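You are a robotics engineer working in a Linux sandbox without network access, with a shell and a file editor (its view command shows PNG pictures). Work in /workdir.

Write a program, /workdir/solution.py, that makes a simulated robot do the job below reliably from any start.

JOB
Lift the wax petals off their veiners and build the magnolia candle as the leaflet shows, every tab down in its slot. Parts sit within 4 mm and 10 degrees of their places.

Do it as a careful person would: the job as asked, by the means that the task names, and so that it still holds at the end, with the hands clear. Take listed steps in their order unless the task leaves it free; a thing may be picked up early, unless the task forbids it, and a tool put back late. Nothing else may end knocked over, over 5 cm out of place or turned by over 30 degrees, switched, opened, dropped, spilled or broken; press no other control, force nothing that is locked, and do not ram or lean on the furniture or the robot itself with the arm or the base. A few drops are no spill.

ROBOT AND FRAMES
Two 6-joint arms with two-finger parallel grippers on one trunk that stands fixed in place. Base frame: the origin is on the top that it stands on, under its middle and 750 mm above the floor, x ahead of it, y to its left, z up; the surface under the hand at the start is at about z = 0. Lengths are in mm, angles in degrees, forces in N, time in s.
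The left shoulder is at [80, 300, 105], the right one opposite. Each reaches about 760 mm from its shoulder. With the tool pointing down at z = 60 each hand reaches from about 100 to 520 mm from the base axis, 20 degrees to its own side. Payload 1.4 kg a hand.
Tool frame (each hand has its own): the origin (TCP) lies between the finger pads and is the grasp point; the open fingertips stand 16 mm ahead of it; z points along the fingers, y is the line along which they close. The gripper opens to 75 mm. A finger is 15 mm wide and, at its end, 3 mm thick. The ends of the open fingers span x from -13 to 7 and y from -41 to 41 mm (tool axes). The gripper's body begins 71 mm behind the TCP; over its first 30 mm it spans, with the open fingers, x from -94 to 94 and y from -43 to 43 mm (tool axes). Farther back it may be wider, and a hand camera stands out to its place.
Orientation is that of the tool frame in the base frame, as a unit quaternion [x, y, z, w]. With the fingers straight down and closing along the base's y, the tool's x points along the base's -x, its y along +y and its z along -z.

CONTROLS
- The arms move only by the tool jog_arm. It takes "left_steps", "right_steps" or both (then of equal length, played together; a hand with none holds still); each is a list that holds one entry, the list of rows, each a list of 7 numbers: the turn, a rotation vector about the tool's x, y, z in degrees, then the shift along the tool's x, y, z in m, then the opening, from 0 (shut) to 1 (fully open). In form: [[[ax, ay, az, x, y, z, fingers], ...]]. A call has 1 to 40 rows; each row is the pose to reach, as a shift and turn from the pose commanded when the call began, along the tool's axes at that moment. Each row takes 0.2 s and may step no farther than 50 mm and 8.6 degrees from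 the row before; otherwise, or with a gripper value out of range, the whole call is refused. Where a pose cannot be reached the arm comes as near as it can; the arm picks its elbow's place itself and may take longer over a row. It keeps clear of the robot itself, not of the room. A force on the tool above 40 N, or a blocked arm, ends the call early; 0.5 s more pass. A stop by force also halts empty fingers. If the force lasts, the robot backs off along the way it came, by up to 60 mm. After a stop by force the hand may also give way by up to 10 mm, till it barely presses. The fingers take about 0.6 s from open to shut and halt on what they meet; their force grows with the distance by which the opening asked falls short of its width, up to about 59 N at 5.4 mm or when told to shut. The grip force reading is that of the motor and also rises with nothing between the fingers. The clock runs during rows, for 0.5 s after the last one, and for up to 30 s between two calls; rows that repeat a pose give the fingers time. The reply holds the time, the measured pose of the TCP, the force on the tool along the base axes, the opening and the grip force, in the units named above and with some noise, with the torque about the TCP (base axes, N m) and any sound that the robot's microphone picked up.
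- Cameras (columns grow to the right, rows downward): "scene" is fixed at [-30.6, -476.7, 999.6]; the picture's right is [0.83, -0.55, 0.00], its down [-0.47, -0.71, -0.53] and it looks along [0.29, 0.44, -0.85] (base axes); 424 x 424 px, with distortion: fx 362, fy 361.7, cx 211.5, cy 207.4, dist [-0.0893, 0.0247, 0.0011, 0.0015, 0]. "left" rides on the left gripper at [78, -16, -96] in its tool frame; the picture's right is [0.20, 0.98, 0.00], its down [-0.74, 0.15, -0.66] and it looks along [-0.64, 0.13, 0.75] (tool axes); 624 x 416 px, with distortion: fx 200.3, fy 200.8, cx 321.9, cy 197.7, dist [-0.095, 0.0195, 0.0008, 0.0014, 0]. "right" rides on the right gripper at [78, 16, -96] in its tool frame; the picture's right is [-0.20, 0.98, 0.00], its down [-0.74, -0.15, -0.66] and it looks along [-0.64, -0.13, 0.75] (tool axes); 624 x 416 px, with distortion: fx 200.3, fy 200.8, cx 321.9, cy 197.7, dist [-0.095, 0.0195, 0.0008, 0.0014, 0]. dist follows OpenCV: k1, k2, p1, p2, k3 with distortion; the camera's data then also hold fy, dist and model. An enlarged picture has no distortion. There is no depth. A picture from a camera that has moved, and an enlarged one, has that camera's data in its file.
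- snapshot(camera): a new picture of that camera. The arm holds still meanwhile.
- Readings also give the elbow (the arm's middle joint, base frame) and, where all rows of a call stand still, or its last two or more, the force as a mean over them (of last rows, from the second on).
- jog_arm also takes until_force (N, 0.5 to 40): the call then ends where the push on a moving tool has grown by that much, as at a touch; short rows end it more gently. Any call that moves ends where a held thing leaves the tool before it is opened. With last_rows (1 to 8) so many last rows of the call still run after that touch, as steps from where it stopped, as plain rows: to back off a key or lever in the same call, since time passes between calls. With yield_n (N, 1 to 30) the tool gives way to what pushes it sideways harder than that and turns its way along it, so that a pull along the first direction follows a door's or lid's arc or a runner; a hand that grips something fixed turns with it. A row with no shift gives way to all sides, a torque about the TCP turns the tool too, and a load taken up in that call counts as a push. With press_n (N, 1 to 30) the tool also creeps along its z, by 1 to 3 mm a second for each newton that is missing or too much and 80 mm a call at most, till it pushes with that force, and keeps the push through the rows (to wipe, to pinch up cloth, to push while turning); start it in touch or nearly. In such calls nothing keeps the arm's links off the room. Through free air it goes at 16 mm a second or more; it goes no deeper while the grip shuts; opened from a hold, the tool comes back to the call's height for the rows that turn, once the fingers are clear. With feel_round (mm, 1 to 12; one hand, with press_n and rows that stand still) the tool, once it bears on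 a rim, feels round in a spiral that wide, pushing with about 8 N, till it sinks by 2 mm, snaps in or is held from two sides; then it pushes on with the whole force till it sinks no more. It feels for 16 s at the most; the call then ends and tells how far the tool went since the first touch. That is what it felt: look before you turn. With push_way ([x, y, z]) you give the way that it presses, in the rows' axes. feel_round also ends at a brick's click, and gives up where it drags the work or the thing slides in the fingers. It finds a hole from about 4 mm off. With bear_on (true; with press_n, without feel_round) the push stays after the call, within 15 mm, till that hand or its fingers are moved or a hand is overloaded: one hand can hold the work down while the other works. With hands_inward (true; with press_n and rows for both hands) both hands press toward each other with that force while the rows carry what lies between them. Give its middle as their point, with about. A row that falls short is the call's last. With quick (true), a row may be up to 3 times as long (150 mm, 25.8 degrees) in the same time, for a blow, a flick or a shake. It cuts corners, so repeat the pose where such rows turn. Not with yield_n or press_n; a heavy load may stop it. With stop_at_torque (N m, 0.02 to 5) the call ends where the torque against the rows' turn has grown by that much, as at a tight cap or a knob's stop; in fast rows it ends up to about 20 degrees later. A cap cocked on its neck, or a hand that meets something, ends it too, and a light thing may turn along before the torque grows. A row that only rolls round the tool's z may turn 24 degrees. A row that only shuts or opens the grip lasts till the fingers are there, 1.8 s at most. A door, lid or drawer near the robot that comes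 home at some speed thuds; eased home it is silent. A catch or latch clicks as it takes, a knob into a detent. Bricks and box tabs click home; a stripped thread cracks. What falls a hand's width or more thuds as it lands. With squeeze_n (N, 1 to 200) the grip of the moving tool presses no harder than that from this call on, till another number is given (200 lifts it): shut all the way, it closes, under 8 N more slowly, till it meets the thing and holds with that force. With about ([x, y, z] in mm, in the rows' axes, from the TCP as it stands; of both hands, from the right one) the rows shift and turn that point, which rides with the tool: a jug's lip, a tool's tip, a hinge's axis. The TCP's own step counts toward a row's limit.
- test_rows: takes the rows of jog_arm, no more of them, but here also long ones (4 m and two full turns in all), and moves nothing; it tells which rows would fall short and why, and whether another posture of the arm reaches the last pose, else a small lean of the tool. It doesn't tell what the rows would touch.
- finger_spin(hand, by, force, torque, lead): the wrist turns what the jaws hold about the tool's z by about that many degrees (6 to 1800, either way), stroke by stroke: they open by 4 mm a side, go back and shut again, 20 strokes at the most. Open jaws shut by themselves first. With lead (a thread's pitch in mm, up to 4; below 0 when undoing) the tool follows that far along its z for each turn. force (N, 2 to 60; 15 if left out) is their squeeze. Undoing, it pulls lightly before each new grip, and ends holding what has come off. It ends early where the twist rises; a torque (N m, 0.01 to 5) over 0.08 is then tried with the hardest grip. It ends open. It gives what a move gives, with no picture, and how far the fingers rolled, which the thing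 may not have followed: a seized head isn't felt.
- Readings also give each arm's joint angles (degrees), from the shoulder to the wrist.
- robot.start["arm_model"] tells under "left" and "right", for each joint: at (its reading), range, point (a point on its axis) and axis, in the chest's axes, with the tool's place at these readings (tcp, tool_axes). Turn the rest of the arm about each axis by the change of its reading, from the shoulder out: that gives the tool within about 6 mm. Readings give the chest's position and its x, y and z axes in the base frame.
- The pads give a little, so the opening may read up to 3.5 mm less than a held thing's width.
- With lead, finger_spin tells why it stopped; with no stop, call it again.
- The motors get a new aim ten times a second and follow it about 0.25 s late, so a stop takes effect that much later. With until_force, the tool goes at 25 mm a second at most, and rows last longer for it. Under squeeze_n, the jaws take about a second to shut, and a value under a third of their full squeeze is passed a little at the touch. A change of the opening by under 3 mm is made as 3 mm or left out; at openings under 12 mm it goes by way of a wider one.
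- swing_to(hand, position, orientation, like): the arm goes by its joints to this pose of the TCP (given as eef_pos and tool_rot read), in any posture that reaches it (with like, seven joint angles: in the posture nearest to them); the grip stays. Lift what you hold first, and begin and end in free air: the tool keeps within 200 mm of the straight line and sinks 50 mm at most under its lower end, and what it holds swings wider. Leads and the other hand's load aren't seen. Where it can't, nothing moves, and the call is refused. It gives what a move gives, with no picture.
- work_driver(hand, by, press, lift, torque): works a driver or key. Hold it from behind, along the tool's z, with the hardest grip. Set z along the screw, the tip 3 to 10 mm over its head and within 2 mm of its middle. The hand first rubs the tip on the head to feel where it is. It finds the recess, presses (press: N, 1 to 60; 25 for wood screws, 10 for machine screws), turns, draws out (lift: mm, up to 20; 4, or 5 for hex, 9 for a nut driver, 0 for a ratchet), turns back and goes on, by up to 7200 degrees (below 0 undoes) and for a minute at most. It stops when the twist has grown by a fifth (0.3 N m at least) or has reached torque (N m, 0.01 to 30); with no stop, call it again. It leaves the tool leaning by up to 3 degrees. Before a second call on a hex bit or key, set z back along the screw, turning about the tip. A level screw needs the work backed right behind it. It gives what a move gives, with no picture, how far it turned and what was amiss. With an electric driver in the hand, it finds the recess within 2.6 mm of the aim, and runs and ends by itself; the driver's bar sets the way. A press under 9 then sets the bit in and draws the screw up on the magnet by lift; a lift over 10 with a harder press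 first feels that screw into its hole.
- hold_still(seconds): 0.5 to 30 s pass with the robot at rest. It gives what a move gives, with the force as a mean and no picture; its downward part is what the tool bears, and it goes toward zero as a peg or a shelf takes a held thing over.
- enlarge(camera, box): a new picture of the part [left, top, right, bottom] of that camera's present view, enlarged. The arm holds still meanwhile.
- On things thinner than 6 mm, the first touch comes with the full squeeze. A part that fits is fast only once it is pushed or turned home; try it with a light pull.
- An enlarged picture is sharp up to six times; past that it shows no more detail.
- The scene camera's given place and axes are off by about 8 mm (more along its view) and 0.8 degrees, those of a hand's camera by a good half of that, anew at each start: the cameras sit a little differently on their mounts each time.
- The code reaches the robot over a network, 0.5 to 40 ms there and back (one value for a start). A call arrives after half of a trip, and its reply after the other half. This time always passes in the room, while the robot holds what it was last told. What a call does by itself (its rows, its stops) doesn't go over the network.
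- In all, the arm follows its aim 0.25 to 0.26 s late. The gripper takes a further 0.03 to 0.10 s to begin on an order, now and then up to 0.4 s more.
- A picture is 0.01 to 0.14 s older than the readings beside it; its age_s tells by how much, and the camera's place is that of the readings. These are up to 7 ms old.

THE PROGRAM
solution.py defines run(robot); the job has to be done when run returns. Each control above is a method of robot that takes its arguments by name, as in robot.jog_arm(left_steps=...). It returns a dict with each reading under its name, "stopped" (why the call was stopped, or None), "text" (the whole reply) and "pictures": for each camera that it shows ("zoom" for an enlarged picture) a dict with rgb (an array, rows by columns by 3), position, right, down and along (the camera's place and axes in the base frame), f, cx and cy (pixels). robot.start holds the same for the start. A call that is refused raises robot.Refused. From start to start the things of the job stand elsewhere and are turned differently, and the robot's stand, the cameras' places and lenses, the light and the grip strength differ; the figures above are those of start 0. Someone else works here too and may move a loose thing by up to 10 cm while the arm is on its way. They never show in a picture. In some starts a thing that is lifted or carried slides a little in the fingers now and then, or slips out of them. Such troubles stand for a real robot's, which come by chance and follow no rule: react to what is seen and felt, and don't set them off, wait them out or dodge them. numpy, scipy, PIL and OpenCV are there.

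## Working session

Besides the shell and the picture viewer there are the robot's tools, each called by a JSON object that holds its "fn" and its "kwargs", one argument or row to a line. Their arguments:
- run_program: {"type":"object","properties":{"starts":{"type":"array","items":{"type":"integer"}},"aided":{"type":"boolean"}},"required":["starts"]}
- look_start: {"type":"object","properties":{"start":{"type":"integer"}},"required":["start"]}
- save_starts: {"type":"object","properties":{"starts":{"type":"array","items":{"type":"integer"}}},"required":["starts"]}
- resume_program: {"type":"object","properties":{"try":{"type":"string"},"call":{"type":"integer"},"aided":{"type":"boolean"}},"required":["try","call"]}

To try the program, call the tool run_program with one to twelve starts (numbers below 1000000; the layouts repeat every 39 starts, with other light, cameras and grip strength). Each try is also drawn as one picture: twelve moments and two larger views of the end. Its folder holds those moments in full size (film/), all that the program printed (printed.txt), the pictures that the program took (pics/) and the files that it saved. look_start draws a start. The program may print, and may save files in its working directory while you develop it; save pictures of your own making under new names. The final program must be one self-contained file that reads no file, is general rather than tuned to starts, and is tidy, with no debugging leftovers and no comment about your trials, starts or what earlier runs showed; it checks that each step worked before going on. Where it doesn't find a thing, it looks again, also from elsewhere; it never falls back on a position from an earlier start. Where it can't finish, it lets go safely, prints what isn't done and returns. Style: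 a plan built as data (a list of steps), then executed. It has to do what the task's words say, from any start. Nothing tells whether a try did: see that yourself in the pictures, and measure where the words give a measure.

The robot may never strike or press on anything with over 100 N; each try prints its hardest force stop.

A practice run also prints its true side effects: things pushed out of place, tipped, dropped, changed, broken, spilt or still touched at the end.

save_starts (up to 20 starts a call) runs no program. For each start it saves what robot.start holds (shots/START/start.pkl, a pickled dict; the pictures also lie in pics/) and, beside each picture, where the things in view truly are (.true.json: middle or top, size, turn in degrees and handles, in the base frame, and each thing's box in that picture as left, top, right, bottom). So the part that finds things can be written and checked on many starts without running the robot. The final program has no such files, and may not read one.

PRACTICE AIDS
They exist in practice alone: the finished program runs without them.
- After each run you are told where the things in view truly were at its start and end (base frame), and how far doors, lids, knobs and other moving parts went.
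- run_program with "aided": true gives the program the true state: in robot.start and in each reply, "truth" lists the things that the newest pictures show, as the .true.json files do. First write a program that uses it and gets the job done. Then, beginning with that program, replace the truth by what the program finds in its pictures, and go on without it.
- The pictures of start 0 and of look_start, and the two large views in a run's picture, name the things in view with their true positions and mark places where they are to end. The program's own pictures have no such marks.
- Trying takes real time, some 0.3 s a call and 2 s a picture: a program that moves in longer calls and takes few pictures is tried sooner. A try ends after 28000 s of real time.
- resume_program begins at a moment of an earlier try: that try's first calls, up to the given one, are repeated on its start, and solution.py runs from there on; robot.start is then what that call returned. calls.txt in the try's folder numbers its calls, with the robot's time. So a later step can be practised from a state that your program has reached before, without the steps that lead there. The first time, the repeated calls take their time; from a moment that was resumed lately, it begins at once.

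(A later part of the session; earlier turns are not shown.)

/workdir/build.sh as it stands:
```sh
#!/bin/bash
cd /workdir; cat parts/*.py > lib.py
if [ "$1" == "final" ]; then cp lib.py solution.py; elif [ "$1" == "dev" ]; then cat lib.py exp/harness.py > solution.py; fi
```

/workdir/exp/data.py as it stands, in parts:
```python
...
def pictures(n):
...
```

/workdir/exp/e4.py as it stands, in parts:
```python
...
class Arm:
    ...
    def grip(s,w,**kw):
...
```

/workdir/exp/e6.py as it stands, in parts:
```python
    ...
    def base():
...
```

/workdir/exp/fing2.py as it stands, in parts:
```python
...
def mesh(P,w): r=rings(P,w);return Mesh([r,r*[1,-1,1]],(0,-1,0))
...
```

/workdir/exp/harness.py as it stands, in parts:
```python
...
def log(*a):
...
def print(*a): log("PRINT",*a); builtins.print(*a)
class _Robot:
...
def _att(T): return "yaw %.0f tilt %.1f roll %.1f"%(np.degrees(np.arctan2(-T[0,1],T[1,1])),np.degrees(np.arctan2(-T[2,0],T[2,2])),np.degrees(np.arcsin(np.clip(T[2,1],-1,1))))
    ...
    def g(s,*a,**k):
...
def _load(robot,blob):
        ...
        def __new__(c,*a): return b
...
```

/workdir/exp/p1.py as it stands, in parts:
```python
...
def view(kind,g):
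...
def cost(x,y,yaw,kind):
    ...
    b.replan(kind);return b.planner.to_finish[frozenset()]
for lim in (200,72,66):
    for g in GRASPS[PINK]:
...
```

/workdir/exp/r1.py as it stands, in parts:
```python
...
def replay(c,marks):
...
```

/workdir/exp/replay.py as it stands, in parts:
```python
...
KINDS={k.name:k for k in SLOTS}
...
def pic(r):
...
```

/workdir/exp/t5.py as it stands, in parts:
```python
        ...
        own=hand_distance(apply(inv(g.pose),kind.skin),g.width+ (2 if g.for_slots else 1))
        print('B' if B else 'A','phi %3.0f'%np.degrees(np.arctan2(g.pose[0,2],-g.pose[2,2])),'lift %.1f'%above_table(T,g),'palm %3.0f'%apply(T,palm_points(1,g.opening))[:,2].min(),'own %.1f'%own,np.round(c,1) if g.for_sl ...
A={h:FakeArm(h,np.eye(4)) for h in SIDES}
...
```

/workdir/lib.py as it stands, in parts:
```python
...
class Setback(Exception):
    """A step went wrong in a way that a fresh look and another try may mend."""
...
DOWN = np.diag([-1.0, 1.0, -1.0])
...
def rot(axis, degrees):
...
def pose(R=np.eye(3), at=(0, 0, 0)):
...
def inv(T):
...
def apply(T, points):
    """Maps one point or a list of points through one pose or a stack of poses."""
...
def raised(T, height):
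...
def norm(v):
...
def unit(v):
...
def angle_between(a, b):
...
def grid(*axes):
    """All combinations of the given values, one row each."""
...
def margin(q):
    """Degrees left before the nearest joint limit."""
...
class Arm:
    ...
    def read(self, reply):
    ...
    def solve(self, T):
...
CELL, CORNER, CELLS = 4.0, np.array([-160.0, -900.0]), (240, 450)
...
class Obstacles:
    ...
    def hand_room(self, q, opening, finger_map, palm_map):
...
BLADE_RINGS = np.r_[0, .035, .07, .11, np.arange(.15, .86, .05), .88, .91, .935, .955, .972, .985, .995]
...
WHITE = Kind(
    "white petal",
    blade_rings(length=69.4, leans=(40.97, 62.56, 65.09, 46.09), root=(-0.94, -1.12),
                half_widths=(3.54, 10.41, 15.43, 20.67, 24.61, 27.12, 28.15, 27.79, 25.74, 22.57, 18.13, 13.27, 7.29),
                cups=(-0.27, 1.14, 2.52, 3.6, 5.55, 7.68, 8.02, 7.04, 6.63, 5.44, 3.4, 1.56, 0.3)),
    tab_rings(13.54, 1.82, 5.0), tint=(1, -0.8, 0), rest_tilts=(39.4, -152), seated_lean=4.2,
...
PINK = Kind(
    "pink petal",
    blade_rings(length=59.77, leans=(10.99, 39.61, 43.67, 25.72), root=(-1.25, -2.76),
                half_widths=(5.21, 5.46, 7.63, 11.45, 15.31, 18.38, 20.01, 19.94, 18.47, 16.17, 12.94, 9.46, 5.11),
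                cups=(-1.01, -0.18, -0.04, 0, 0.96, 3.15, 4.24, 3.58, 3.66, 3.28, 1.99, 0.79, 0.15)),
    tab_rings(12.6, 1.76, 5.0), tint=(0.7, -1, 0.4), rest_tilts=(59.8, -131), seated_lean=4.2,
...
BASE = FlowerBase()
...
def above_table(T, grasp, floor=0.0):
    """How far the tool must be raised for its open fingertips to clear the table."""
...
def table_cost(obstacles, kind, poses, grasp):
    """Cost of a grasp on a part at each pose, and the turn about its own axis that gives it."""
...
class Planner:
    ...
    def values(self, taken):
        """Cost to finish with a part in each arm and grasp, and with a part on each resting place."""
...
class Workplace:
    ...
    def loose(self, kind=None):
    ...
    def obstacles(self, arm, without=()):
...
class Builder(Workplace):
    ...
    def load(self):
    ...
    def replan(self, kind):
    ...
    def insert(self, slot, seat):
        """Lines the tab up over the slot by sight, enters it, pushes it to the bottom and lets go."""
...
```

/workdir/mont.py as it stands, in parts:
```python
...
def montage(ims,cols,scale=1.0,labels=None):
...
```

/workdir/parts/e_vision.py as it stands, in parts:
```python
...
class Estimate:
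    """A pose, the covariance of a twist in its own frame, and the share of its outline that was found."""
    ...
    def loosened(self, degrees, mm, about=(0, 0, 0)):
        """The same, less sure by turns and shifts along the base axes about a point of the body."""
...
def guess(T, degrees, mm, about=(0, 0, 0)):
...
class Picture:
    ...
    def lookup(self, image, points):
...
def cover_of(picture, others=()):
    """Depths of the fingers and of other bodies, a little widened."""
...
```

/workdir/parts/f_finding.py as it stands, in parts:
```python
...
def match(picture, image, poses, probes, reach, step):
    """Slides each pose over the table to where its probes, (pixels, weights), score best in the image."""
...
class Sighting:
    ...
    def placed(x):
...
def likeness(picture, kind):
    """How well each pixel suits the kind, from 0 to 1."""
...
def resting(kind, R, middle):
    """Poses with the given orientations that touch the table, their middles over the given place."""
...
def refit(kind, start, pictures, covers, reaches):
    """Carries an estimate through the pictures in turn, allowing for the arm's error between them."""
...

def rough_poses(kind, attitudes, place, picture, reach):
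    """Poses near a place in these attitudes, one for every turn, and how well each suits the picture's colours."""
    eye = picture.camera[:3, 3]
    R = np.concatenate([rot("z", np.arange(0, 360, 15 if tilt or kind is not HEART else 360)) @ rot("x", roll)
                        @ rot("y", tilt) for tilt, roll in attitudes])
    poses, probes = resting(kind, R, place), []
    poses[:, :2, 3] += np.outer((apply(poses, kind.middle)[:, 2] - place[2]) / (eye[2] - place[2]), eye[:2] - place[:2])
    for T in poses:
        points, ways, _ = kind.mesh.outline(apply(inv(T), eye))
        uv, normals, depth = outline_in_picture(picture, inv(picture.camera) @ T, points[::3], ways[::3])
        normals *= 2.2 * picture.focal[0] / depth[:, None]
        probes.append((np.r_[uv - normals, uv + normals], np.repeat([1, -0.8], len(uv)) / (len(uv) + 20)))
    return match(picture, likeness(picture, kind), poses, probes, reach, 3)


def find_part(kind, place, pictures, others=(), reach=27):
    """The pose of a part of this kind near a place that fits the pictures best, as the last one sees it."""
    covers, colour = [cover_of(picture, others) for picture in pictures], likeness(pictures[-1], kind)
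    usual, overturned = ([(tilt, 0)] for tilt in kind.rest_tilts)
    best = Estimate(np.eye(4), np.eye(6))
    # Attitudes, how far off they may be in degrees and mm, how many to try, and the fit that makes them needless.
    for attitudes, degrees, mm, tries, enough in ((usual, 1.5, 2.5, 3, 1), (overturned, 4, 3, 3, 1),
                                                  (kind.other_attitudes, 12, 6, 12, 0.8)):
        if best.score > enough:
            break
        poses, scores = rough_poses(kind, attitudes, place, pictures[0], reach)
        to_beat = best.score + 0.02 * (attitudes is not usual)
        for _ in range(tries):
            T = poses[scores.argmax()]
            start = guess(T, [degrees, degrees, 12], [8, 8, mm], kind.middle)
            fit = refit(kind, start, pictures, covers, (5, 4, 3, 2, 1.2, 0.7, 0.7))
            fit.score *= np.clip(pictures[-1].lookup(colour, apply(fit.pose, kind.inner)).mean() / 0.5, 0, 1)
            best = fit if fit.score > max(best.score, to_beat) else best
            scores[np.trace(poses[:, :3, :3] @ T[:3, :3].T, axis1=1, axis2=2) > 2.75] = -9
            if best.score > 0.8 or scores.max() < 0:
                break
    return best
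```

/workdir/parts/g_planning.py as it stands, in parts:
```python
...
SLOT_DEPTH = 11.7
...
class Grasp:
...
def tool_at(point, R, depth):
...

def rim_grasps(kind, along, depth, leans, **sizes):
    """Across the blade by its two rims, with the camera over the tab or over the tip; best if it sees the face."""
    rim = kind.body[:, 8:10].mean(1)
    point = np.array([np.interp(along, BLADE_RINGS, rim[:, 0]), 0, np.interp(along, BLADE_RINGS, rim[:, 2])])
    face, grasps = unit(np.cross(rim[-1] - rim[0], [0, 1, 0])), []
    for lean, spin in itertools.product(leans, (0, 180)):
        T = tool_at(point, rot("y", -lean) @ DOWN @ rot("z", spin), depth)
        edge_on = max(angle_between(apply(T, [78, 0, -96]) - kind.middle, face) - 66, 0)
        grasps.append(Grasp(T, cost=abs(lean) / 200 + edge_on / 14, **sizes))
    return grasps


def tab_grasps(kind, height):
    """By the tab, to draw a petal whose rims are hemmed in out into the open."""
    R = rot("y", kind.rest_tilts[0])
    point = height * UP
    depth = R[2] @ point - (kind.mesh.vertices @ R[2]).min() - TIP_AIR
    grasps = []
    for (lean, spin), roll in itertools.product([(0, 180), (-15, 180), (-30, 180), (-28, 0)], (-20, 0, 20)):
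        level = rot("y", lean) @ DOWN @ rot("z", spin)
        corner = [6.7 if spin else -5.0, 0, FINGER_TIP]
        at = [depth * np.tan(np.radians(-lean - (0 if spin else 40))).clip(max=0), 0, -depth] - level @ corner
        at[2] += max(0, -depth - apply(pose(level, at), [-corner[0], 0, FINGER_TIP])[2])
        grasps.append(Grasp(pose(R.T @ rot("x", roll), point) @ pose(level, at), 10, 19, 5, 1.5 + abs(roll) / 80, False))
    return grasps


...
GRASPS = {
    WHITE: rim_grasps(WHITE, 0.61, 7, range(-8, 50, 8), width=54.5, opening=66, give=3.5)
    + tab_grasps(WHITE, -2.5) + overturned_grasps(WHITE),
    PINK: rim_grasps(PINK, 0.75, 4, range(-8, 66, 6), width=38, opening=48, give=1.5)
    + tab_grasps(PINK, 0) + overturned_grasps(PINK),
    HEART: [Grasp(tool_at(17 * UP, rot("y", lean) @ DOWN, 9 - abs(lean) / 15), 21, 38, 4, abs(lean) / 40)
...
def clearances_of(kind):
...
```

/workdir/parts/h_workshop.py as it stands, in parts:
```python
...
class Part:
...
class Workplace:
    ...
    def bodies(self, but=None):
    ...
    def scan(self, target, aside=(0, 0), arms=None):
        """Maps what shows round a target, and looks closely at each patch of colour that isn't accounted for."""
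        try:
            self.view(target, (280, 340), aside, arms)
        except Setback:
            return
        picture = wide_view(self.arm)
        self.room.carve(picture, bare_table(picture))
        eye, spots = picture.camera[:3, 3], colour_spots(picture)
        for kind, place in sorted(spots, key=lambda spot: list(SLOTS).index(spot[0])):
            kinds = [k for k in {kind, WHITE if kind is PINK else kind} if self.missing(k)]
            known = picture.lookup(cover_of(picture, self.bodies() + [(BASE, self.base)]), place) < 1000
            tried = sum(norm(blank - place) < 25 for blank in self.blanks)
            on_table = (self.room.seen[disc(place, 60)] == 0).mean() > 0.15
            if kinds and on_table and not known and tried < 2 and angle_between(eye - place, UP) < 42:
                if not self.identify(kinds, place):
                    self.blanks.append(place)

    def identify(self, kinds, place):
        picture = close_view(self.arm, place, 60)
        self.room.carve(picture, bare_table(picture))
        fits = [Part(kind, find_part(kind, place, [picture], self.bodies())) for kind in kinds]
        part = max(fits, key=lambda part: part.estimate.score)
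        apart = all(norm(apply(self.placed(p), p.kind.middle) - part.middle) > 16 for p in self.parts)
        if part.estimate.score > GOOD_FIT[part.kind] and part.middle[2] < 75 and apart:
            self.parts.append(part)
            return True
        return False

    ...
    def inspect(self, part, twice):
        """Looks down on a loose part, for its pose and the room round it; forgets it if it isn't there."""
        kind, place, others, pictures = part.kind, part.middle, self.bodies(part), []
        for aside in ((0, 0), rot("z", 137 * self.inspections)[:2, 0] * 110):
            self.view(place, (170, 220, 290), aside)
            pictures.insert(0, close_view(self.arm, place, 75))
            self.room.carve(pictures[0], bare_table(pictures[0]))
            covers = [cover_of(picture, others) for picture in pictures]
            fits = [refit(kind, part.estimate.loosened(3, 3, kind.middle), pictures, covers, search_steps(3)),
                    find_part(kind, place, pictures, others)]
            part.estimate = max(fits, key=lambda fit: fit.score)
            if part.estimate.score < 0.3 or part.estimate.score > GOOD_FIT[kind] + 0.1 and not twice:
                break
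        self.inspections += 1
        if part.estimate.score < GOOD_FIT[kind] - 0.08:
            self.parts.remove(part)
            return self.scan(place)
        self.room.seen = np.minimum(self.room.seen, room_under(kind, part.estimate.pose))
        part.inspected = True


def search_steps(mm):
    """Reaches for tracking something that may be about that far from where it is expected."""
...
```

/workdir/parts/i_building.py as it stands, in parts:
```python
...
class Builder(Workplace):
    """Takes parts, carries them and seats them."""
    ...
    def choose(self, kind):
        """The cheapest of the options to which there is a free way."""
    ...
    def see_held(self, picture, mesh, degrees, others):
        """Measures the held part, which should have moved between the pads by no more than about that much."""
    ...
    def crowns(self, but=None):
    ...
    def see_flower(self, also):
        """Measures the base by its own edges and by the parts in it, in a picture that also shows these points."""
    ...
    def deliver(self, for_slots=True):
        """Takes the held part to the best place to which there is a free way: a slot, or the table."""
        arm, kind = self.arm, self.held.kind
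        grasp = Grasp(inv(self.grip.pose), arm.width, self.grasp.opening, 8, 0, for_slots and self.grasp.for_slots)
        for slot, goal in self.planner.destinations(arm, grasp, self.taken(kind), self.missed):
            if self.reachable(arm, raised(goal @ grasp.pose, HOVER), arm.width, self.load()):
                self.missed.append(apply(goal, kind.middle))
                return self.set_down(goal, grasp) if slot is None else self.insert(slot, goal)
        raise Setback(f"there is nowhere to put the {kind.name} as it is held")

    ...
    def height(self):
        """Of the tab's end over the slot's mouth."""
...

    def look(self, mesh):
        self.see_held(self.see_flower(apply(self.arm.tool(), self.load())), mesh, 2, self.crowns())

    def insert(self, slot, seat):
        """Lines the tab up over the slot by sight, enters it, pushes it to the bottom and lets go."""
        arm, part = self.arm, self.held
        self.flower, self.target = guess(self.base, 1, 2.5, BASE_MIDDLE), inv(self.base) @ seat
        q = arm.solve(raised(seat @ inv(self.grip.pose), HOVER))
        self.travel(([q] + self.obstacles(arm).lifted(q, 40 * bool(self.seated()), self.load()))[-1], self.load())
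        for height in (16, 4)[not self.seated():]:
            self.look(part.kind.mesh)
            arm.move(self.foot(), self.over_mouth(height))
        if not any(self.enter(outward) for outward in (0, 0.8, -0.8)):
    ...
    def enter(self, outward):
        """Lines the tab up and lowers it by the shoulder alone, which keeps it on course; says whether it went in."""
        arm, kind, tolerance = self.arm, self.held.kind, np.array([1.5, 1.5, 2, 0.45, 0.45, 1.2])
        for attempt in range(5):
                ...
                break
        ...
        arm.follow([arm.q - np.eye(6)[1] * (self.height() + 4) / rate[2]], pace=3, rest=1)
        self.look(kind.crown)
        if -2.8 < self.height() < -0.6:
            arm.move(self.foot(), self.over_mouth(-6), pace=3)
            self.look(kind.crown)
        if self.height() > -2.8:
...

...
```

View /workdir/v/s.png

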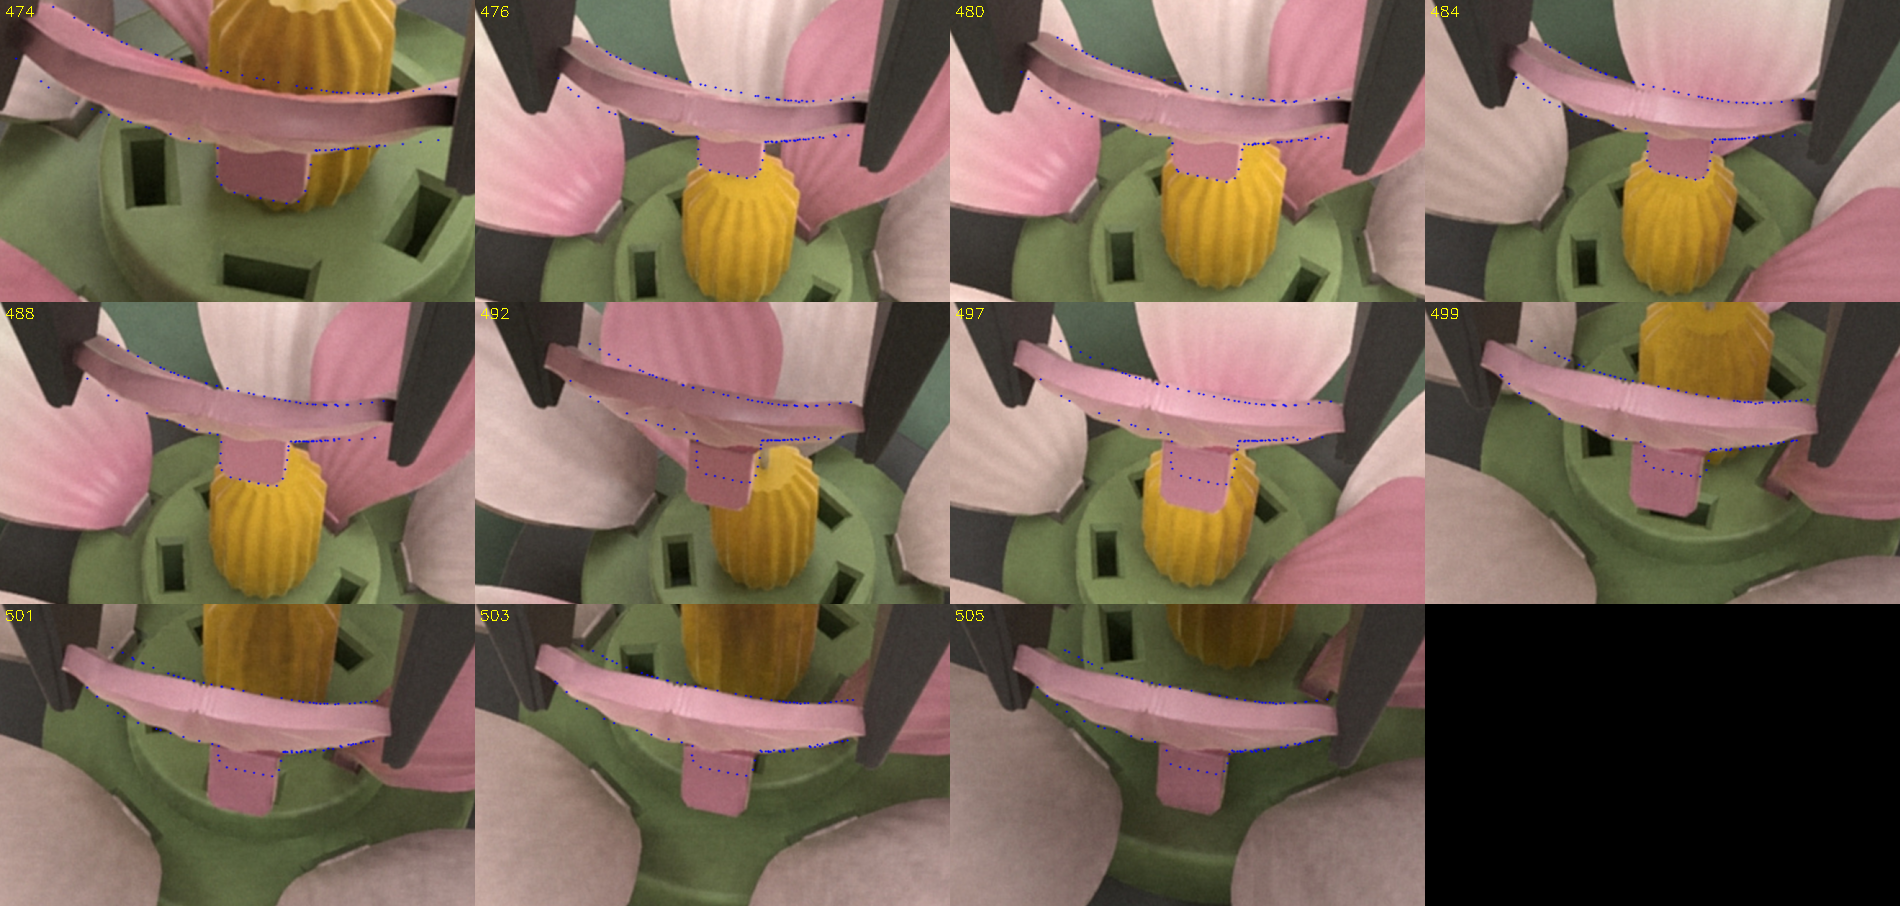

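```bash
cd /workdir && cat exp/shapefit2.py; sed -n 1,40p exp/shapefit.py
```

```text
import sys;sys.path.insert(0,'/workdir/exp')
import shapefit as sf
from replay import *
CUR={'white':np.r_[69.76,31.23, 64.03, 66.33, 46.54,-0.8, -1.27,13.54, 1.83, 5.0,(3.17, 10.23, 15.3, 20.57, 24.58, 27.13, 28.14, 27.78, 25.75, 22.61, 18.19, 13.35, 7.33),(-0.1, 0.52, 1.52, 2.57, 4.69, 7.1, 7.65, 6.87, 6.56, 5.46, 3.41, 1.55, 0.31)],
'pink':np.r_[59.82,13.23, 38.2, 43.88, 27.68,-1.28, -2.84,12.6, 1.77, 5.0,(5.21, 5.41, 7.56, 11.36, 15.21, 18.3, 19.97, 19.94, 18.48, 16.15, 12.91, 9.47, 5.13),(-1.15, -0.06, 0.1, 0.01, 0.82, 2.85, 3.92, 3.24, 3.32, 3.03, 1.8, 0.68, 0.16)]}
sf.params=lambda n:CUR[n]
def views(kind,runs):
    V=[]
    for run in runs:
        S=shot.load(run);log=open('/workdir/runs/%s/log.txt'%run).read();lying={int(m) for m in re.findall(r'\[(\d+) \d+s\] +(?:measure -> True|inspect)',log)};held={int(m) for m in re.findall(r'\[(\d+) \d+s\] +see_held',log)};G=[];last=None
        for c,r in S.items():
            for f in r['fits']:
                if f['body'][0][0]!=kind.name: continue
                p=pic(r);p.cover=cover_of(p);T=f['pose']
                if run=='015_start8' and kind is PINK and c>449 and norm(T[:2,3]-[151,-82])<12:
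                    R=rot('z',51)@rot('y',-131);T=resting(kind,R,np.array([134,-103,0.]));g=track(p,kind.whole,guess(T,4,4,kind.middle),p.cover,search_steps(5));print(c,g.score,att(g.pose),apply(g.pose,kind.middle))
                    if g.score>.6: p.T=g.pose;p.lying=False;p.group='over';p.slack=(.6,2);V.append(p)
                elif c in lying and f['score']>.7:
                    g=next((i for i,U in enumerate(G) if norm(U[:3,3]-T[:3,3])<7 and abs(att(U)-att(T)).max()<3),None)
                    if g is None: G.append(T);g=len(G)-1
                    p.T=T;p.lying=abs(att(T)[1]-kind.rest_tilt)<2 and abs(att(T)[2])<2;p.group=run+str(g);p.slack=(.5,1.8);V.append(p)
                elif c in held and f['score']>.7 and (last is None or c-last>5):
                    last=c;p.T=T;p.lying=False;p.group=run+'h%d'%c;p.slack=(.1,.1);V.append(p)
    return V
if __name__=='__main__':
    name=sys.argv[1];V0,kind=sf.views(name);V=views(kind,['015_start%d'%s for s in (0,3,5,8)]);print(len(V0),len(V))
    V=[p for p in V0 if p.group]+V0[:80:2]+V
    P,g=sf.fit(name,V,kind,reaches=(2,2,1.5,1.5,1.5,1,1,1,1));print(name,np.round(P,2).tolist());print(np.round(P-CUR[name],2))
    if 'over' in g: print(att(g['over']))
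    print(np.median([att(g[p.g])[1] for p in V if p.lying]));np.save('/workdir/exp/%s2.npy'%name,P)
    m=Mesh(sf.tubes(name,P));tri=m.vertices[m.faces];vol=np.linalg.det(tri)/6;com=(tri.sum(1)/4*vol[:,None]).sum(0)/vol.sum()
    t=np.arange(-180,180,.25);R=rot('y',t);h=R[:,2]@com-(R[:,2]@m.vertices.T).min(1);print([t[i] for i in range(len(t)) if h[i]<h[i-1] and h[i]<=h[(i+1)%len(t)]])
from data import *
import lib
class Fixed(Picture):
    camera=None
def fixed(data,cam,h='left'):
    a=FakeArm(h,np.eye(4));a.q=np.zeros(6);a.width=75;p=Fixed(a,data);p.camera=cam;a.balance=white_balance(p);return p
def params(name):
    if name=='white': return np.r_[69.63,32.9,63.9,65.9,45.4,-0.85,-1.1,13.9,1.93,4.85,(3.6, 10.55, 15.51, 20.71, 24.67, 27.17, 28.13, 27.74, 25.71, 22.56, 18.16, 13.21, 7.08),(-0.23, 0.58, 1.6, 2.7, 4.83, 7.22, 7.72, 6.92, 6.62, 5.49, 3.42, 1.51, 0.24)]
    if name=='pink': return np.r_[60.38,12.5,39.2,42.8,25.3,-1.13,-1.84,11.06,1.84,5.07,(5.24, 5.27, 7.33, 11.19, 15.15, 18.32, 20.05, 20.04, 18.63, 16.33, 13.1, 9.5, 4.95),(-0.78, 0.31, 0.59, 0.61, 1.44, 3.52, 4.62, 3.86, 3.77, 3.35, 1.96, 0.64, 0.07)]
    return np.r_[8.9,10.5,10.5,6.1,5.7,6,24.3,30.1,12,4.7]
def tubes(name,P):
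    if name=='heart': return [round_rings([(P[0],0),(P[1],P[5]),(P[2],P[6]),(P[3],P[7])]),round_rings([(P[9],-P[8]),(P[4],1-P[8]),(P[4],0)])]
    return [blade_rings(P[0],P[1:5],P[5:7],P[10:23],P[23:36]),tab_rings(*P[7:10])]
def views(name):
    V=[];kind={'white':WHITE,'pink':PINK,'heart':HEART}[name];cache={}
    for n,i,nm,T,sc,t in pickle.load(open('exp/fits_%s.pkl'%('w' if name=='white' else 'ph'),'rb')):
        if nm==kind.name and sc>0.4:
            if n not in cache: cache={n:calibrated(n)}
            p=cache[n][1][i];p.T=T;p.cover=cover_of(p);p.lying=t['tilt'] in(39,59,0);p.group=None;p.slack=(.5,1.5);V.append(p)
    if name!='heart':
        W=pose(rot('z',-108),[335,45,0]);truth={'pinkA':[242,24,10],'pinkB':[338,-51,10],'whiteA':[193,114,10],'whiteB':[463,111,10]};last={}
        for e in pickle.load(open('runs/006_start0/log2.pkl','rb')):
            if e['tag']=='base': Tb=e['T']
            elif e['tag'].startswith(name):
                p=fixed(e['pic'],W@inv(Tb));p.arm.tool=lambda q:pose(at=[0,0,5000]);p.cover=p.depths([])
                f=track(p,kind.whole,guess(last[e['tag']],1,1),p.cover) if e['tag'] in last else find_part(kind,np.array(truth[e['tag']],float),[p],reach=20)
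                if f.score>.6: last.setdefault(e['tag'],f.pose);p.T=last[e['tag']];p.lying=True;p.group=e['tag'];p.slack=(.1,.15);V.append(p)
    else:
        for e in pickle.load(open('runs/004_start0/log.pkl','rb'))[28:31]:
            p=fixed(e['pic'],camera_pose(e['pic']));p.arm.tool=lambda q:pose(at=[0,0,5000]);p.cover=p.depths([])
            s=colour_spots(p);m=likeness(p,HEART)>.5;X=p.at_height(np.argwhere(m).mean(0)[::-1],28)[0]
            f=track(p,kind.whole,guess(pose(at=X-[0,0,16]),4,10),p.cover,(6,5,4,3,2,1,1));print(f.score);p.T=f.pose;p.lying=False;p.group=None;p.slack=(5,10);V.append(p)
    return V,kind
def sil(m,eye):
    front=m.facing(eye);E=m.edges[np.repeat(front,3)&~front[m.neighbours]];s,e=m.vertices[E.T]
    L=np.cumsum(norm(np.cross(e-s,unit(s-eye))));sh=np.interp(np.arange(.3,L[-1],1.),np.r_[0,L],np.arange(len(s)+1));k=sh.astype(int);return E[k],(sh-k)[:,None]
def fit(name,V,kind,tint=None,reaches=(1.5,1.5,1.2,1.2,1,1,1,1)):
    P0=params(name);P=P0.copy();nP=len(P)
    sig=np.r_[3,6,6,6,6,.5,.5,1,.3,.3,np.ones(13)*2,np.ones(13)*1.5] if name!='heart' else np.ones(nP)*2
    groups={};
```

```bash
cd /workdir && python3 - <<'E'
import json,glob
for n in range(20):
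    f=sorted(glob.glob('shots/%d/pics/*scene*.true.json'%n)+glob.glob('shots/%d/*scene*.true.json'%n))
    d=json.load(open(f[0]));d=d if isinstance(d,list) else d.get('things',d)
    print(n,[(t['centre'][:2],t.get('yaw')) for t in d if 'base' in t['name']],end='; ')
E
python3 - <<'E'
p='/workdir/parts/g_planning.py'
s=open(p).read()
old=s[s.index("def rim_grasps("):s.index("def tab_grasps(")]
new='''def rim_grasps(kind, along, depth, leans, **sizes):
    """Across the blade by its two rims, with the camera over the tab or over the tip, where it sees one of its faces."""
    rim = kind.body[:, 8:10].mean(1)
    point = np.array([np.interp(along, BLADE_RINGS, rim[:, 0]), 0, np.interp(along, BLADE_RINGS, rim[:, 2])])
    face, grasps = unit(np.cross(rim[-1] - rim[0], [0, 1, 0])), []
    for lean, spin in itertools.product(leans, (0, 180)):
        T = tool_at(point, rot("y", -lean) @ DOWN @ rot("z", spin), depth)
        sight = abs(angle_between(apply(T, [78, 0, -96]) - kind.middle, face) - 90)
        if sight > 15:
            grasps.append(Grasp(T, cost=abs(lean) / 200 + max(24 - sight, 0) / 14, **sizes))
    return grasps


'''
s=s.replace(old,new).replace("range(-8, 66, 6)","range(-38, 66, 6)")
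open(p,'w').write(s)
p='/workdir/exp/p1.py'
s=open(p).read()
s=s[:s.index("for lim in")]+'''for g,c in zip(GRASPS[PINK],clearances_of(PINK)):
    G=g.pose
    if g.for_slots and G[0,0]>0: print("B phi %3.0f"%np.degrees(np.arctan2(G[0,2],-G[2,2])),"view %3.0f"%view(PINK,g),"cost %.2f"%g.cost,c)
for x in (285,335):
    print(x,[np.array([cost(x,y,yaw,PINK) for yaw in (0,24,48)]) for y in (-155,-50,0,100,245)])
'''
open(p,'w').write(s)
E
./build.sh; time OMP_NUM_THREADS=1 python3 exp/p1.py
```

```text
0 []; 1 []; 2 []; 3 []; 4 []; 5 []; 6 []; 7 []; 8 [([335.0, -155.0], -90.0)]; 9 []; 10 [([335.0, 245.0], -90.0)]; 11 []; 12 []; 13 [([335.0, 145.0], -90.0)]; 14 [([335.0, 145.0], -90.0)]; 15 []; 16 []; 17 []; 18 []; 19 []; B phi -38 view 124 cost 0.19 [22.1  7.9 45.2 45.2  7.9]
B phi -32 view 119 cost 0.16 [21.9  7.4 43.8 43.8  7.4]
B phi -26 view 113 cost 0.19 [21.9  7.  42.4 42.4  7. ]
B phi -20 view 108 cost 0.55 [21.9  6.5 41.1 41.1  6.5]
B phi  22 view  70 cost 0.39 [20.9  4.7 22.5 22.5  4.7]
B phi  28 view  65 cost 0.14 [18.7  4.  11.5 11.5  4. ]
B phi  34 view  59 cost 0.17 [16.5  3.3 -5.7 -5.7  3.3]
B phi  40 view  54 cost 0.20 [  2.6   2.6 -11.  -11.    2.6]
B phi  46 view  48 cost 0.23 [ -4.7   1.9 -11.6 -11.6   1.9]
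B phi  52 view  43 cost 0.26 [-13.7   0.7 -11.9 -11.9   0.7]
B phi  58 view  37 cost 0.29 [-23.   -0.5 -12.  -12.   -0.5]
B phi  64 view  32 cost 0.32 [-33.4  -2.6 -12.4 -12.4  -2.6]
285 [array([9.2, 8. , 9.3]), array([6.6, 8.4, 8.4]), array([6.4, 8.2, 8.2]), array([7.3, 8.8, 7.7]), array([ 9.9,  9.6, 10.1])]
335 [array([9.6, 9.9, 9.4]), array([9.4, 8.6, 8.5]), array([8.2, 8.3, 8.3]), array([9.9, 9.1, 8.9]), array([10.3,  9.3, 10.2])]
real	1m15.776s
user	0m59.762s
sys	0m16.006s
```

```bash
cd /workdir && cat > exp/st.py <<'E'
import sys,pickle,base64,os;sys.path.insert(0,'/workdir')
os.system('cd /workdir; cat parts/*.py exp/harness.py > /tmp/dev.py');sys.path.insert(0,'/tmp')
import dev
from dev import *
dev.log=lambda *a:None
def state(run,call):
    f=open('/workdir/runs/%s/states.pkl'%run,'rb');S={}
    try:
        while 1: c,b=pickle.load(f);S[c]=b
    except EOFError: pass
    c=max(k for k in S if k<=call)
    class R: start=None
    return dev._load(R,base64.b64encode(S[c]))[0]
def showmap(b,arm,centre,half=120,without=(),marks=()):
    h=b.obstacles(arm,without).heights;im=cv2.applyColorMap(np.uint8(np.clip(h*3,0,255)),cv2.COLORMAP_JET)
    im=cv2.resize(im,None,fx=12,fy=12,interpolation=cv2.INTER_NEAREST)
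    for p in marks: cv2.circle(im,tuple(np.int32((p[:2]-CORNER)*3)[::-1].tolist()),2,(255,255,255),-1)
    i,j=np.int32((np.array(centre[:2])-CORNER)*3);return im[max(i-half*3,0):i+half*3,j-half*3:j+half*3][::-1,::-1]
g_=dev._g
E
python3 - <<'E'
import sys;sys.path.insert(0,'/workdir/exp')
from st import *
b=state('018_start4',259);part=b.loose(WHITE)[0];print(part.estimate.pose,b.base[:2,3]);b.replan(WHITE)
taken=b.taken(WHITE);on=b.planner.values(taken)[0]
for a,arm in enumerate(b.arms):
    o=b.obstacles(arm,[part])
    for g,grasp in enumerate(GRASPS[WHITE]):
        tool=part.estimate.pose@grasp.pose;lift=above_table(tool,grasp,0.7);q=arm.solve(raised(tool,lift))
        if margin(q)>-10: print(arm.name,g_(grasp.pose),'lift %.1f'%lift,'margin %.0f %.0f'%(margin(q),margin(arm.solve(raised(tool,25)))),q.round(),np.round(o.hand_room(q,grasp.opening,o.heights,o.medium)),table_cost(o,WHITE,part.estimate.pose[None],grasp)[0],'%.1f'%on[a,g])
cv2.imwrite('/workdir/v/m.png',showmap(b,b.arms[0],part.middle,without=[part],marks=apply(part.estimate.pose,WHITE.mesh.vertices)))
E
python3 shot.py 018_start4 261 -n; python3 -c "
import cv2;from mont import montage
cv2.imwrite('v/s.png',montage([cv2.imread('v/s.png'),cv2.resize(cv2.imread('v/m.png'),(416,416))],2,1,['','']))"
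```

```text
[[ -0.25   0.82   0.51 196.65]
 [ -0.85   0.07  -0.52 520.75]
 [ -0.47  -0.56   0.68  14.67]
 [  0.     0.     0.     1.  ]] [287.89  92.02]
left A phi -8 side 0 at [31.45  0.   20.42] lift 10.3 margin 26 23 [ 10.  14. 138.  61.  44.  92.] [ -7. -54.] [inf] 14.3
left B phi -8 side 0 at [30.46 -0.   20.56] lift 10.3 margin 25 22 [ 24.  10. 125.  63.  50. -69.] [ -1. -21.] [inf] 0.0
left A phi 0 side 0 at [32.43  0.   20.42] lift 10.3 margin 22 19 [ 14.  13. 134.  65.  38.  96.] [ -4. -42.] [inf] 8.2
left B phi 0 side 0 at [31.43 -0.   20.42] lift 10.3 margin 22 18 [ 28.  12. 121.  66.  44. -66.] [-1.  2.] [inf] 0.0
left A phi 8 side 0 at [33.4   0.   20.56] lift 10.2 margin 19 16 [ 18.  12. 129.  68.  32.  99.] [ -1. -16.] [inf] 1.1
left B phi 8 side 0 at [32.41 -0.   20.42] lift 10.2 margin 18 15 [ 32.  15. 116.  70.  38. -64.] [-1. 21.] [inf] 0.1
left A phi 16 side 0 at [34.34  0.   20.83] lift 10.0 margin 16 12 [ 22.  13. 125.  72.  26. 102.] [-1. -3.] [inf] 1.1
left B phi 16 side 0 at [33.38 -0.   20.55] lift 10.0 margin 15 12 [ 37.  18. 112.  73.  33. -62.] [-1. 33.] [inf] 0.5
left A phi 24 side 0 at [35.23  0.   21.23] lift 9.6 margin 12 9 [ 26.  15. 120.  76.  21. 105.] [-1. 21.] [inf] 1.1
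left B phi 24 side 0 at [34.32 -0.   20.82] lift 9.6 margin 11 8 [ 40.  21. 107.  77.  27. -61.] [-1. 35.] [inf] 1.1
left A phi 32 side 0 at [36.06  0.   21.75] lift 9.1 margin 8 5 [ 30.  17. 116.  80.  15. 108.] [-0. 33.] [inf] 1.1
left B phi 32 side 0 at [35.21 -0.   21.22] lift 9.1 margin 8 4 [ 44.  25. 103.  80.  22. -59.] [-0. 36.] [inf] 1.1
left A phi 40 side 0 at [36.81  0.   22.38] lift 9.3 margin 4 1 [ 34.  20. 111.  84.  10. 111.] [-1. 35.] [inf] 1.1
left B phi 40 side 0 at [36.05 -0.   21.73] lift 9.3 margin 4 1 [ 48.  29.  99.  84.  17. -57.] [-1. 30.] [inf] 1.1
left A phi 48 side 0 at [37.47  0.   23.11] lift 9.8 margin -0 -4 [ 38.  23. 106.  88.   5. 114.] [-1. 34.] [inf] 1.1
left B phi 48 side 0 at [36.8  -0.   22.36] lift 9.8 margin -0 -3 [ 51.  33.  95.  88.  13. -55.] [-1. 21.] [inf] 1.1
left B phi 39 side 0 at [  0.47  -0.   -13.63] lift 3.6 margin 5 1 [ 54.  36.  91.  83.  21. -52.] [  -0. -866.] [inf] 1.1
left B phi 39 side 20 at [  0.13   3.05 -13.22] lift 1.0 margin 21 16 [ 61.  22. 105.  67.   8. -41.] [  -2. -811.] [inf] 1.3
left B phi 54 side 0 at [ -0.45  -0.   -12.15] lift 3.2 margin -6 -10 [ 59.  45.  80.  94.  12. -50.] [  -0. -985.] [inf] 1.2
left B phi 55 side 19 at [ -0.72   2.45 -11.81] lift 0.5 margin 9 4 [ 65.  34.  93.  79.   1. -38.] [   0. -950.] [inf] 1.3
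left B phi 71 side 17 at [ -1.17   1.9  -10.22] lift 0.0 margin -3 -8 [ 69.  46.  81.  91.  -5. -34.] [   2. -995.] [inf] 2.7
```

View /workdir/v/s.png

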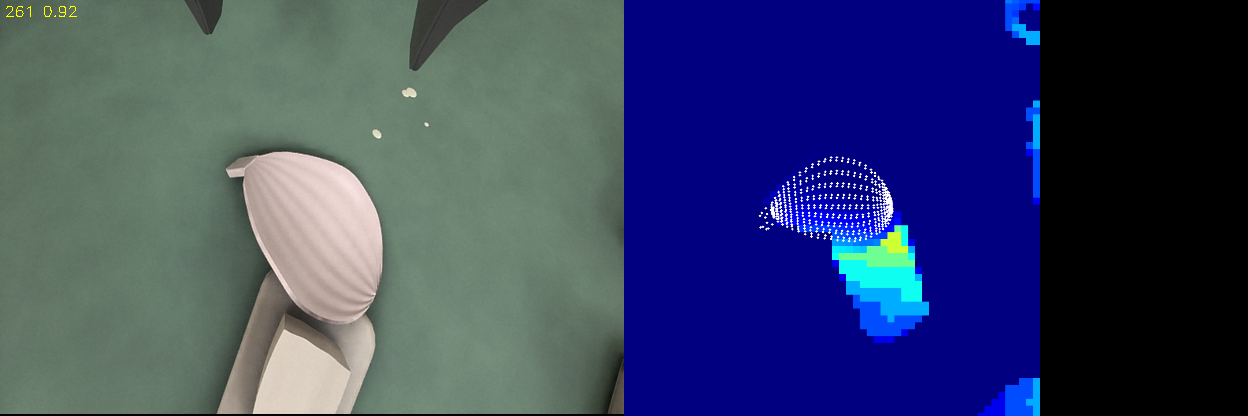

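```bash
cd /workdir && python3 - <<'E'
import sys;sys.path.insert(0,'/workdir/exp')
from st import *
b=state('018_start4',259)
h=b.obstacles(b.arms[0]).heights;im=cv2.resize(cv2.applyColorMap(np.uint8(np.clip(h*2,0,255)),cv2.COLORMAP_JET),None,fx=2,fy=2,interpolation=0)[::-1,::-1]
import glob
f=sorted(glob.glob('/workdir/shots/4/pics/*scene*.png')+glob.glob('/workdir/shots/4/*scene*.png'))[0];s=cv2.resize(cv2.imread(f),(480,480))
f=sorted(glob.glob('/workdir/shots/4/pics/*left*.png')+glob.glob('/workdir/shots/4/*left*.png'))[0];l=cv2.resize(cv2.imread(f),(720,480))
cv2.imwrite('/workdir/v/s.png',np.hstack([im,s,l]))
E
```

```text
(no output)
```

View /workdir/v/s.png

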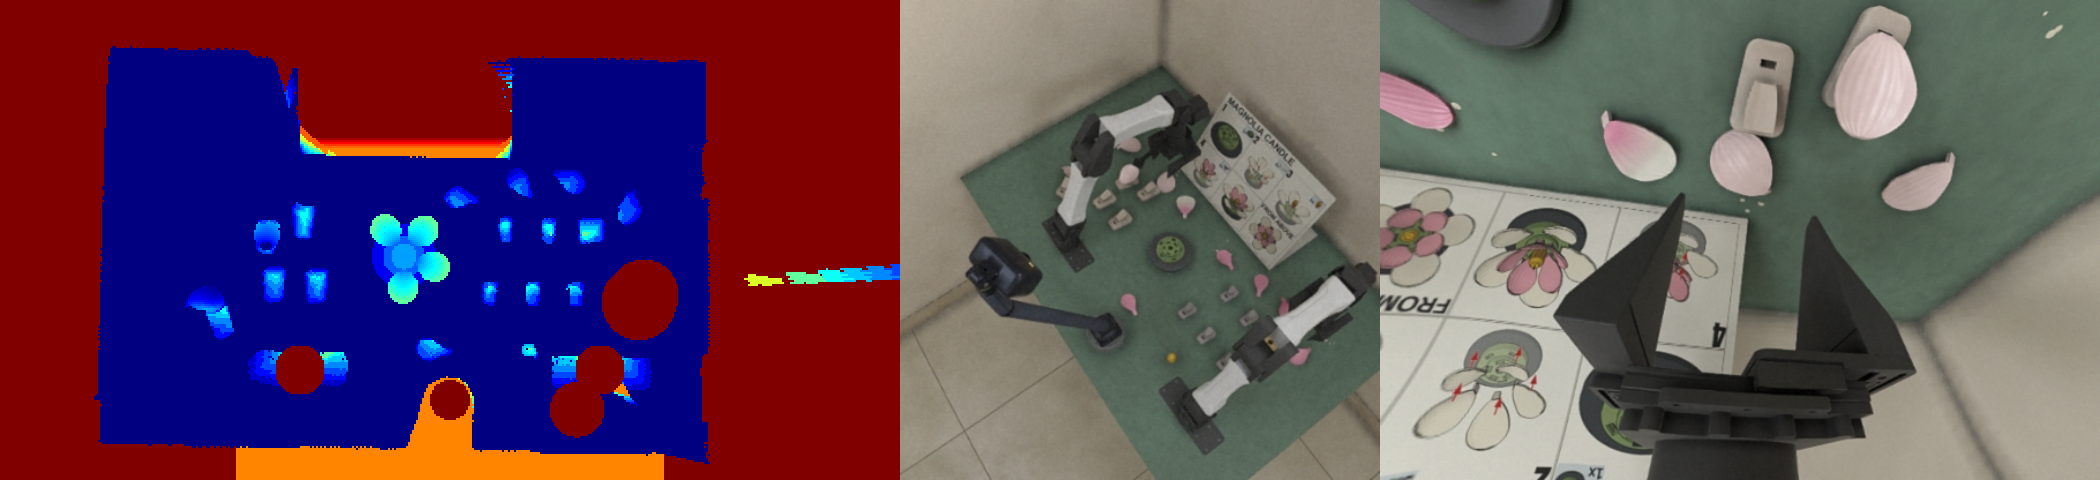

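```bash
cd /workdir && python3 - <<'E'
def sub(p,*pairs):
    p='/workdir/parts/'+p;s=open(p).read()
    for a,b in zip(pairs[::2],pairs[1::2]):
        assert s.count(a)==1,(a,s.count(a));s=s.replace(a,b)
    open(p,'w').write(s)
open('/workdir/exp/ed.py','w').write('''def sub(p,*pairs):
    p='/workdir/'+(p if '/' in p else 'parts/'+p);s=open(p).read()
    for a,b in zip(pairs[::2],pairs[1::2]):
        assert s.count(a)==1,(a,s.count(a));s=s.replace(a,b)
    open(p,'w').write(s)
def swap(p,start,end,new):
    p='/workdir/'+(p if '/' in p else 'parts/'+p);s=open(p).read();i=s.index(start);j=s.index(end,i+1) if end else len(s)
    open(p,'w').write(s[:i]+new+s[j:])
''')
sub('g_planning.py',"(-28, 0)], (-20, 0, 20)):","(-28, 0)], range(-40, 41, 20)):")
sub('f_finding.py',
"def rough_poses(kind, attitudes, place, picture, reach):","def rough_poses(kind, attitudes, place, picture, floor):",
"poses, probes = resting(kind, R, place), []","poses, probes = raised(resting(kind, R, place), floor), []",
"poses, probes, reach, 3)","poses, probes, 27, 3)",
"""def find_part(kind, place, pictures, others=(), reach=27):
    \"\"\"The pose of a part of this kind near a place that fits the pictures best, as the last one sees it.\"\"\"""",
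"""def find_part(kind, place, pictures, others, floor):
    \"\"\"The pose of a part that lies near a place, about floor mm over the table, as the last picture shows it.\"\"\"""",
"rough_poses(kind, attitudes, place, pictures[0], reach)","rough_poses(kind, attitudes, place, pictures[0], floor)",
"start = guess(T, [degrees, degrees, 12], [8, 8, mm], kind.middle)","start = guess(T, [degrees + floor / 3] * 2 + [12], [8, 8, mm + floor / 3], kind.middle)")
sub('h_workshop.py',
"""            known = picture.lookup(cover_of(picture, self.bodies() + [(BASE, self.base)]), place) < 1000
""","""            alike = [(kind.mesh, self.placed(part)) for part in self.parts if part.kind is kind]
            known = picture.lookup(cover_of(picture, alike), place) < 1000
""",
"""        fits = [Part(kind, find_part(kind, place, [picture], self.bodies())) for kind in kinds]
""","""        fits = [Part(kind, fit) for kind in kinds for fit in self.fits_near(kind, place, [picture], self.bodies())]
""",
"""            fits = [refit(kind, part.estimate.loosened(3, 3, kind.middle), pictures, covers, search_steps(3)),
                    find_part(kind, place, pictures, others)]
""","""            fits = [refit(kind, part.estimate.loosened(3, 3, kind.middle), pictures, covers, search_steps(3)),
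                    *self.fits_near(kind, place, pictures, others)]
""",
"""    def identify(self, kinds, place):
""","""    def fits_near(self, kind, place, pictures, others):
        \"\"\"The best fit of a part on the table there and, close to the flower, of one that has fallen on it.\"\"\"
        floors = (0, 18, 36) if norm(place[:2] - self.base[:2, 3]) < 100 else (0,)
        return [find_part(kind, place, pictures, others, floor) for floor in floors]

    def identify(self, kinds, place):
""")
sub('i_building.py',
"""    def look(self, mesh):
        self.see_held(self.see_flower(apply(self.arm.tool(), self.load())), mesh, 2, self.crowns())
""","""    def look(self, mesh):
        picture = self.see_flower(apply(self.arm.tool(), self.load()))
        self.see_held(picture, mesh, 2, self.crowns())
        return picture

    def tab_shows(self, picture):
        \"\"\"Whether the end of the held part's tab is in sight, as it can't be in a slot.\"\"\"
        kind, T = self.held.kind, self.arm.tool() @ self.grip.pose
        end = apply(T, kind.foot + grid([0], [-3, 0, 3], [1, 2.5]))
        end = end[picture.lookup(cover_of(picture, self.crowns() + [(kind.crown, T)]), end) > 1000]
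        return len(end) > 3 and picture.lookup(likeness(picture, kind), end).mean() > 0.5
""",
"""            self.look(kind.crown)
            if self.height() < left - SLOT_DEPTH:
                return
""","""            picture = self.look(kind.crown)
            if self.height() < left - SLOT_DEPTH:
                if self.tab_shows(picture):
                    raise Setback(f"the {kind.name} has gone down beside its slot")
                return
""",
"""        grasp = Grasp(inv(self.grip.pose), arm.width, self.grasp.opening, 8, 0, for_slots and self.grasp.for_slots)
""","""        for_slots = for_slots and self.grasp.for_slots and len(self.missed) < 4
        grasp = Grasp(inv(self.grip.pose), arm.width, self.grasp.opening, 8, 0, for_slots)
""")
E
./build.sh dev; cat > exp/r4.py <<'E'
import sys;sys.path.insert(0,'/workdir/exp')
from replay import *
for run in sys.argv[1:]:
    S=shot.load(run);log=open('/workdir/runs/%s/log.txt'%run).read().split('\n');out=[]
    for l in log:
        m=re.match(r'\[(\d+) .*see_held.*foot \[ *(\S+) +(\S+) +([-\d.]+) *\]',l)
        if m and (float(m[4])<-9.5 or 3<float(m[4])<6):
            r=S[int(m[1])];p=pic(r);b=Builder.__new__(Builder);b.arm=p.arm;f=max(r['fits'][1:],key=lambda f:f['score']);k=KINDS[f['body'][0][0].replace(' crown','')]
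            b.held=Part(k,None);b.grip=Estimate(inv(p.arm.tool())@f['pose'],None);b.crowns=lambda:[(KINDS[n.replace(' crown','')].crown,r['fits'][0]['pose']@P) for n,P in r['fits'][0]['body'][1:]]
            out.append((k.name[0],float(m[4])<0,bool(b.tab_shows(p))))
    import collections;print(run,dict(collections.Counter(out)))
E
python3 exp/r4.py 018_start{0,1,2,4,6,8} 015_start{3,5}
python3 - <<'E'
import sys;sys.path.insert(0,'/workdir/exp')
from st import *
import replay,shot
b=state('018_start4',259);r=b.choose(WHITE);print(r[1].name,g_(r[2].pose))
b=state('018_start1',514);S=shot.load('018_start1')
for c,place in ((510,[287,-5,4.7]),(517,[287.25,-11.67,4.73]),(533,[260.81,-3.65,4.73]),(593,[297.65,-26.96,4.73]),(596,[277.96,-11.26,4.73])):
    p=replay.pic(S[c]);t=time.time()
    for f in b.fits_near(PINK,np.array(place),[p],b.bodies()): print(c,'%.2f'%f.score,apply(f.pose,PINK.middle),dev._att(f.pose))
    print(time.time()-t)
E
```

```text
018_start0 {('w', True, False): 4, ('w', False, False): 5}
018_start1 {('w', False, False): 6, ('w', True, False): 5, ('w', False, True): 3, ('h', True, False): 1, ('p', True, False): 3, ('p', False, False): 4}
018_start2 {('w', False, False): 2, ('w', True, False): 2, ('w', False, True): 3}
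018_start4 {('w', False, True): 2, ('w', True, False): 4, ('w', False, False): 5}
018_start6 {('w', False, False): 7, ('w', True, False): 7, ('w', False, True): 3, ('h', True, False): 1}
018_start8 {('w', False, False): 4, ('w', True, False): 4, ('w', False, True): 3}
015_start3 {('w', False, False): 5, ('w', True, False): 5, ('w', False, True): 6, ('h', False, False): 2, ('h', True, False): 1, ('p', False, False): 5, ('p', True, False): 6, ('p', False, True): 3}
015_start5 {('w', False, False): 7, ('w', True, False): 5, ('w', False, True): 8, ('h', True, False): 1, ('p', False, False): 7, ('p', True, False): 5}
left B phi 39 side 40 at [ -0.85   5.72 -12.02]Traceback (most recent call last):
  File "<stdin>", line 8, in <module>
  File "/tmp/dev.py", line 1446, in fits_near
    return [find_part(kind, place, pictures, others, floor) for floor in floors]
            ~~~~~~~~~^^^^^^^^^^^^^^^^^^^^^^^^^^^^^^^^^^^^^^
  File "/tmp/dev.py", line 1000, in find_part
    fit = refit(kind, start, pictures, covers, (5, 4, 3, 2, 1.2, 0.7, 0.7))
  File "/tmp/dev.py", line 965, in refit
    start = track(picture, kind.whole, prior, cover, reaches)
  File "/tmp/dev.py", line 1954, in track
    if key not in picture.fits or fit.score>picture.fits[key][0].score or key in(WHITE.crown,PINK.crown): picture.fits[key]=(fit,body,cover,prior)
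                  ^^^^^^^^^^^^
AttributeError: 'Picture' object has no attribute 'fits'
```

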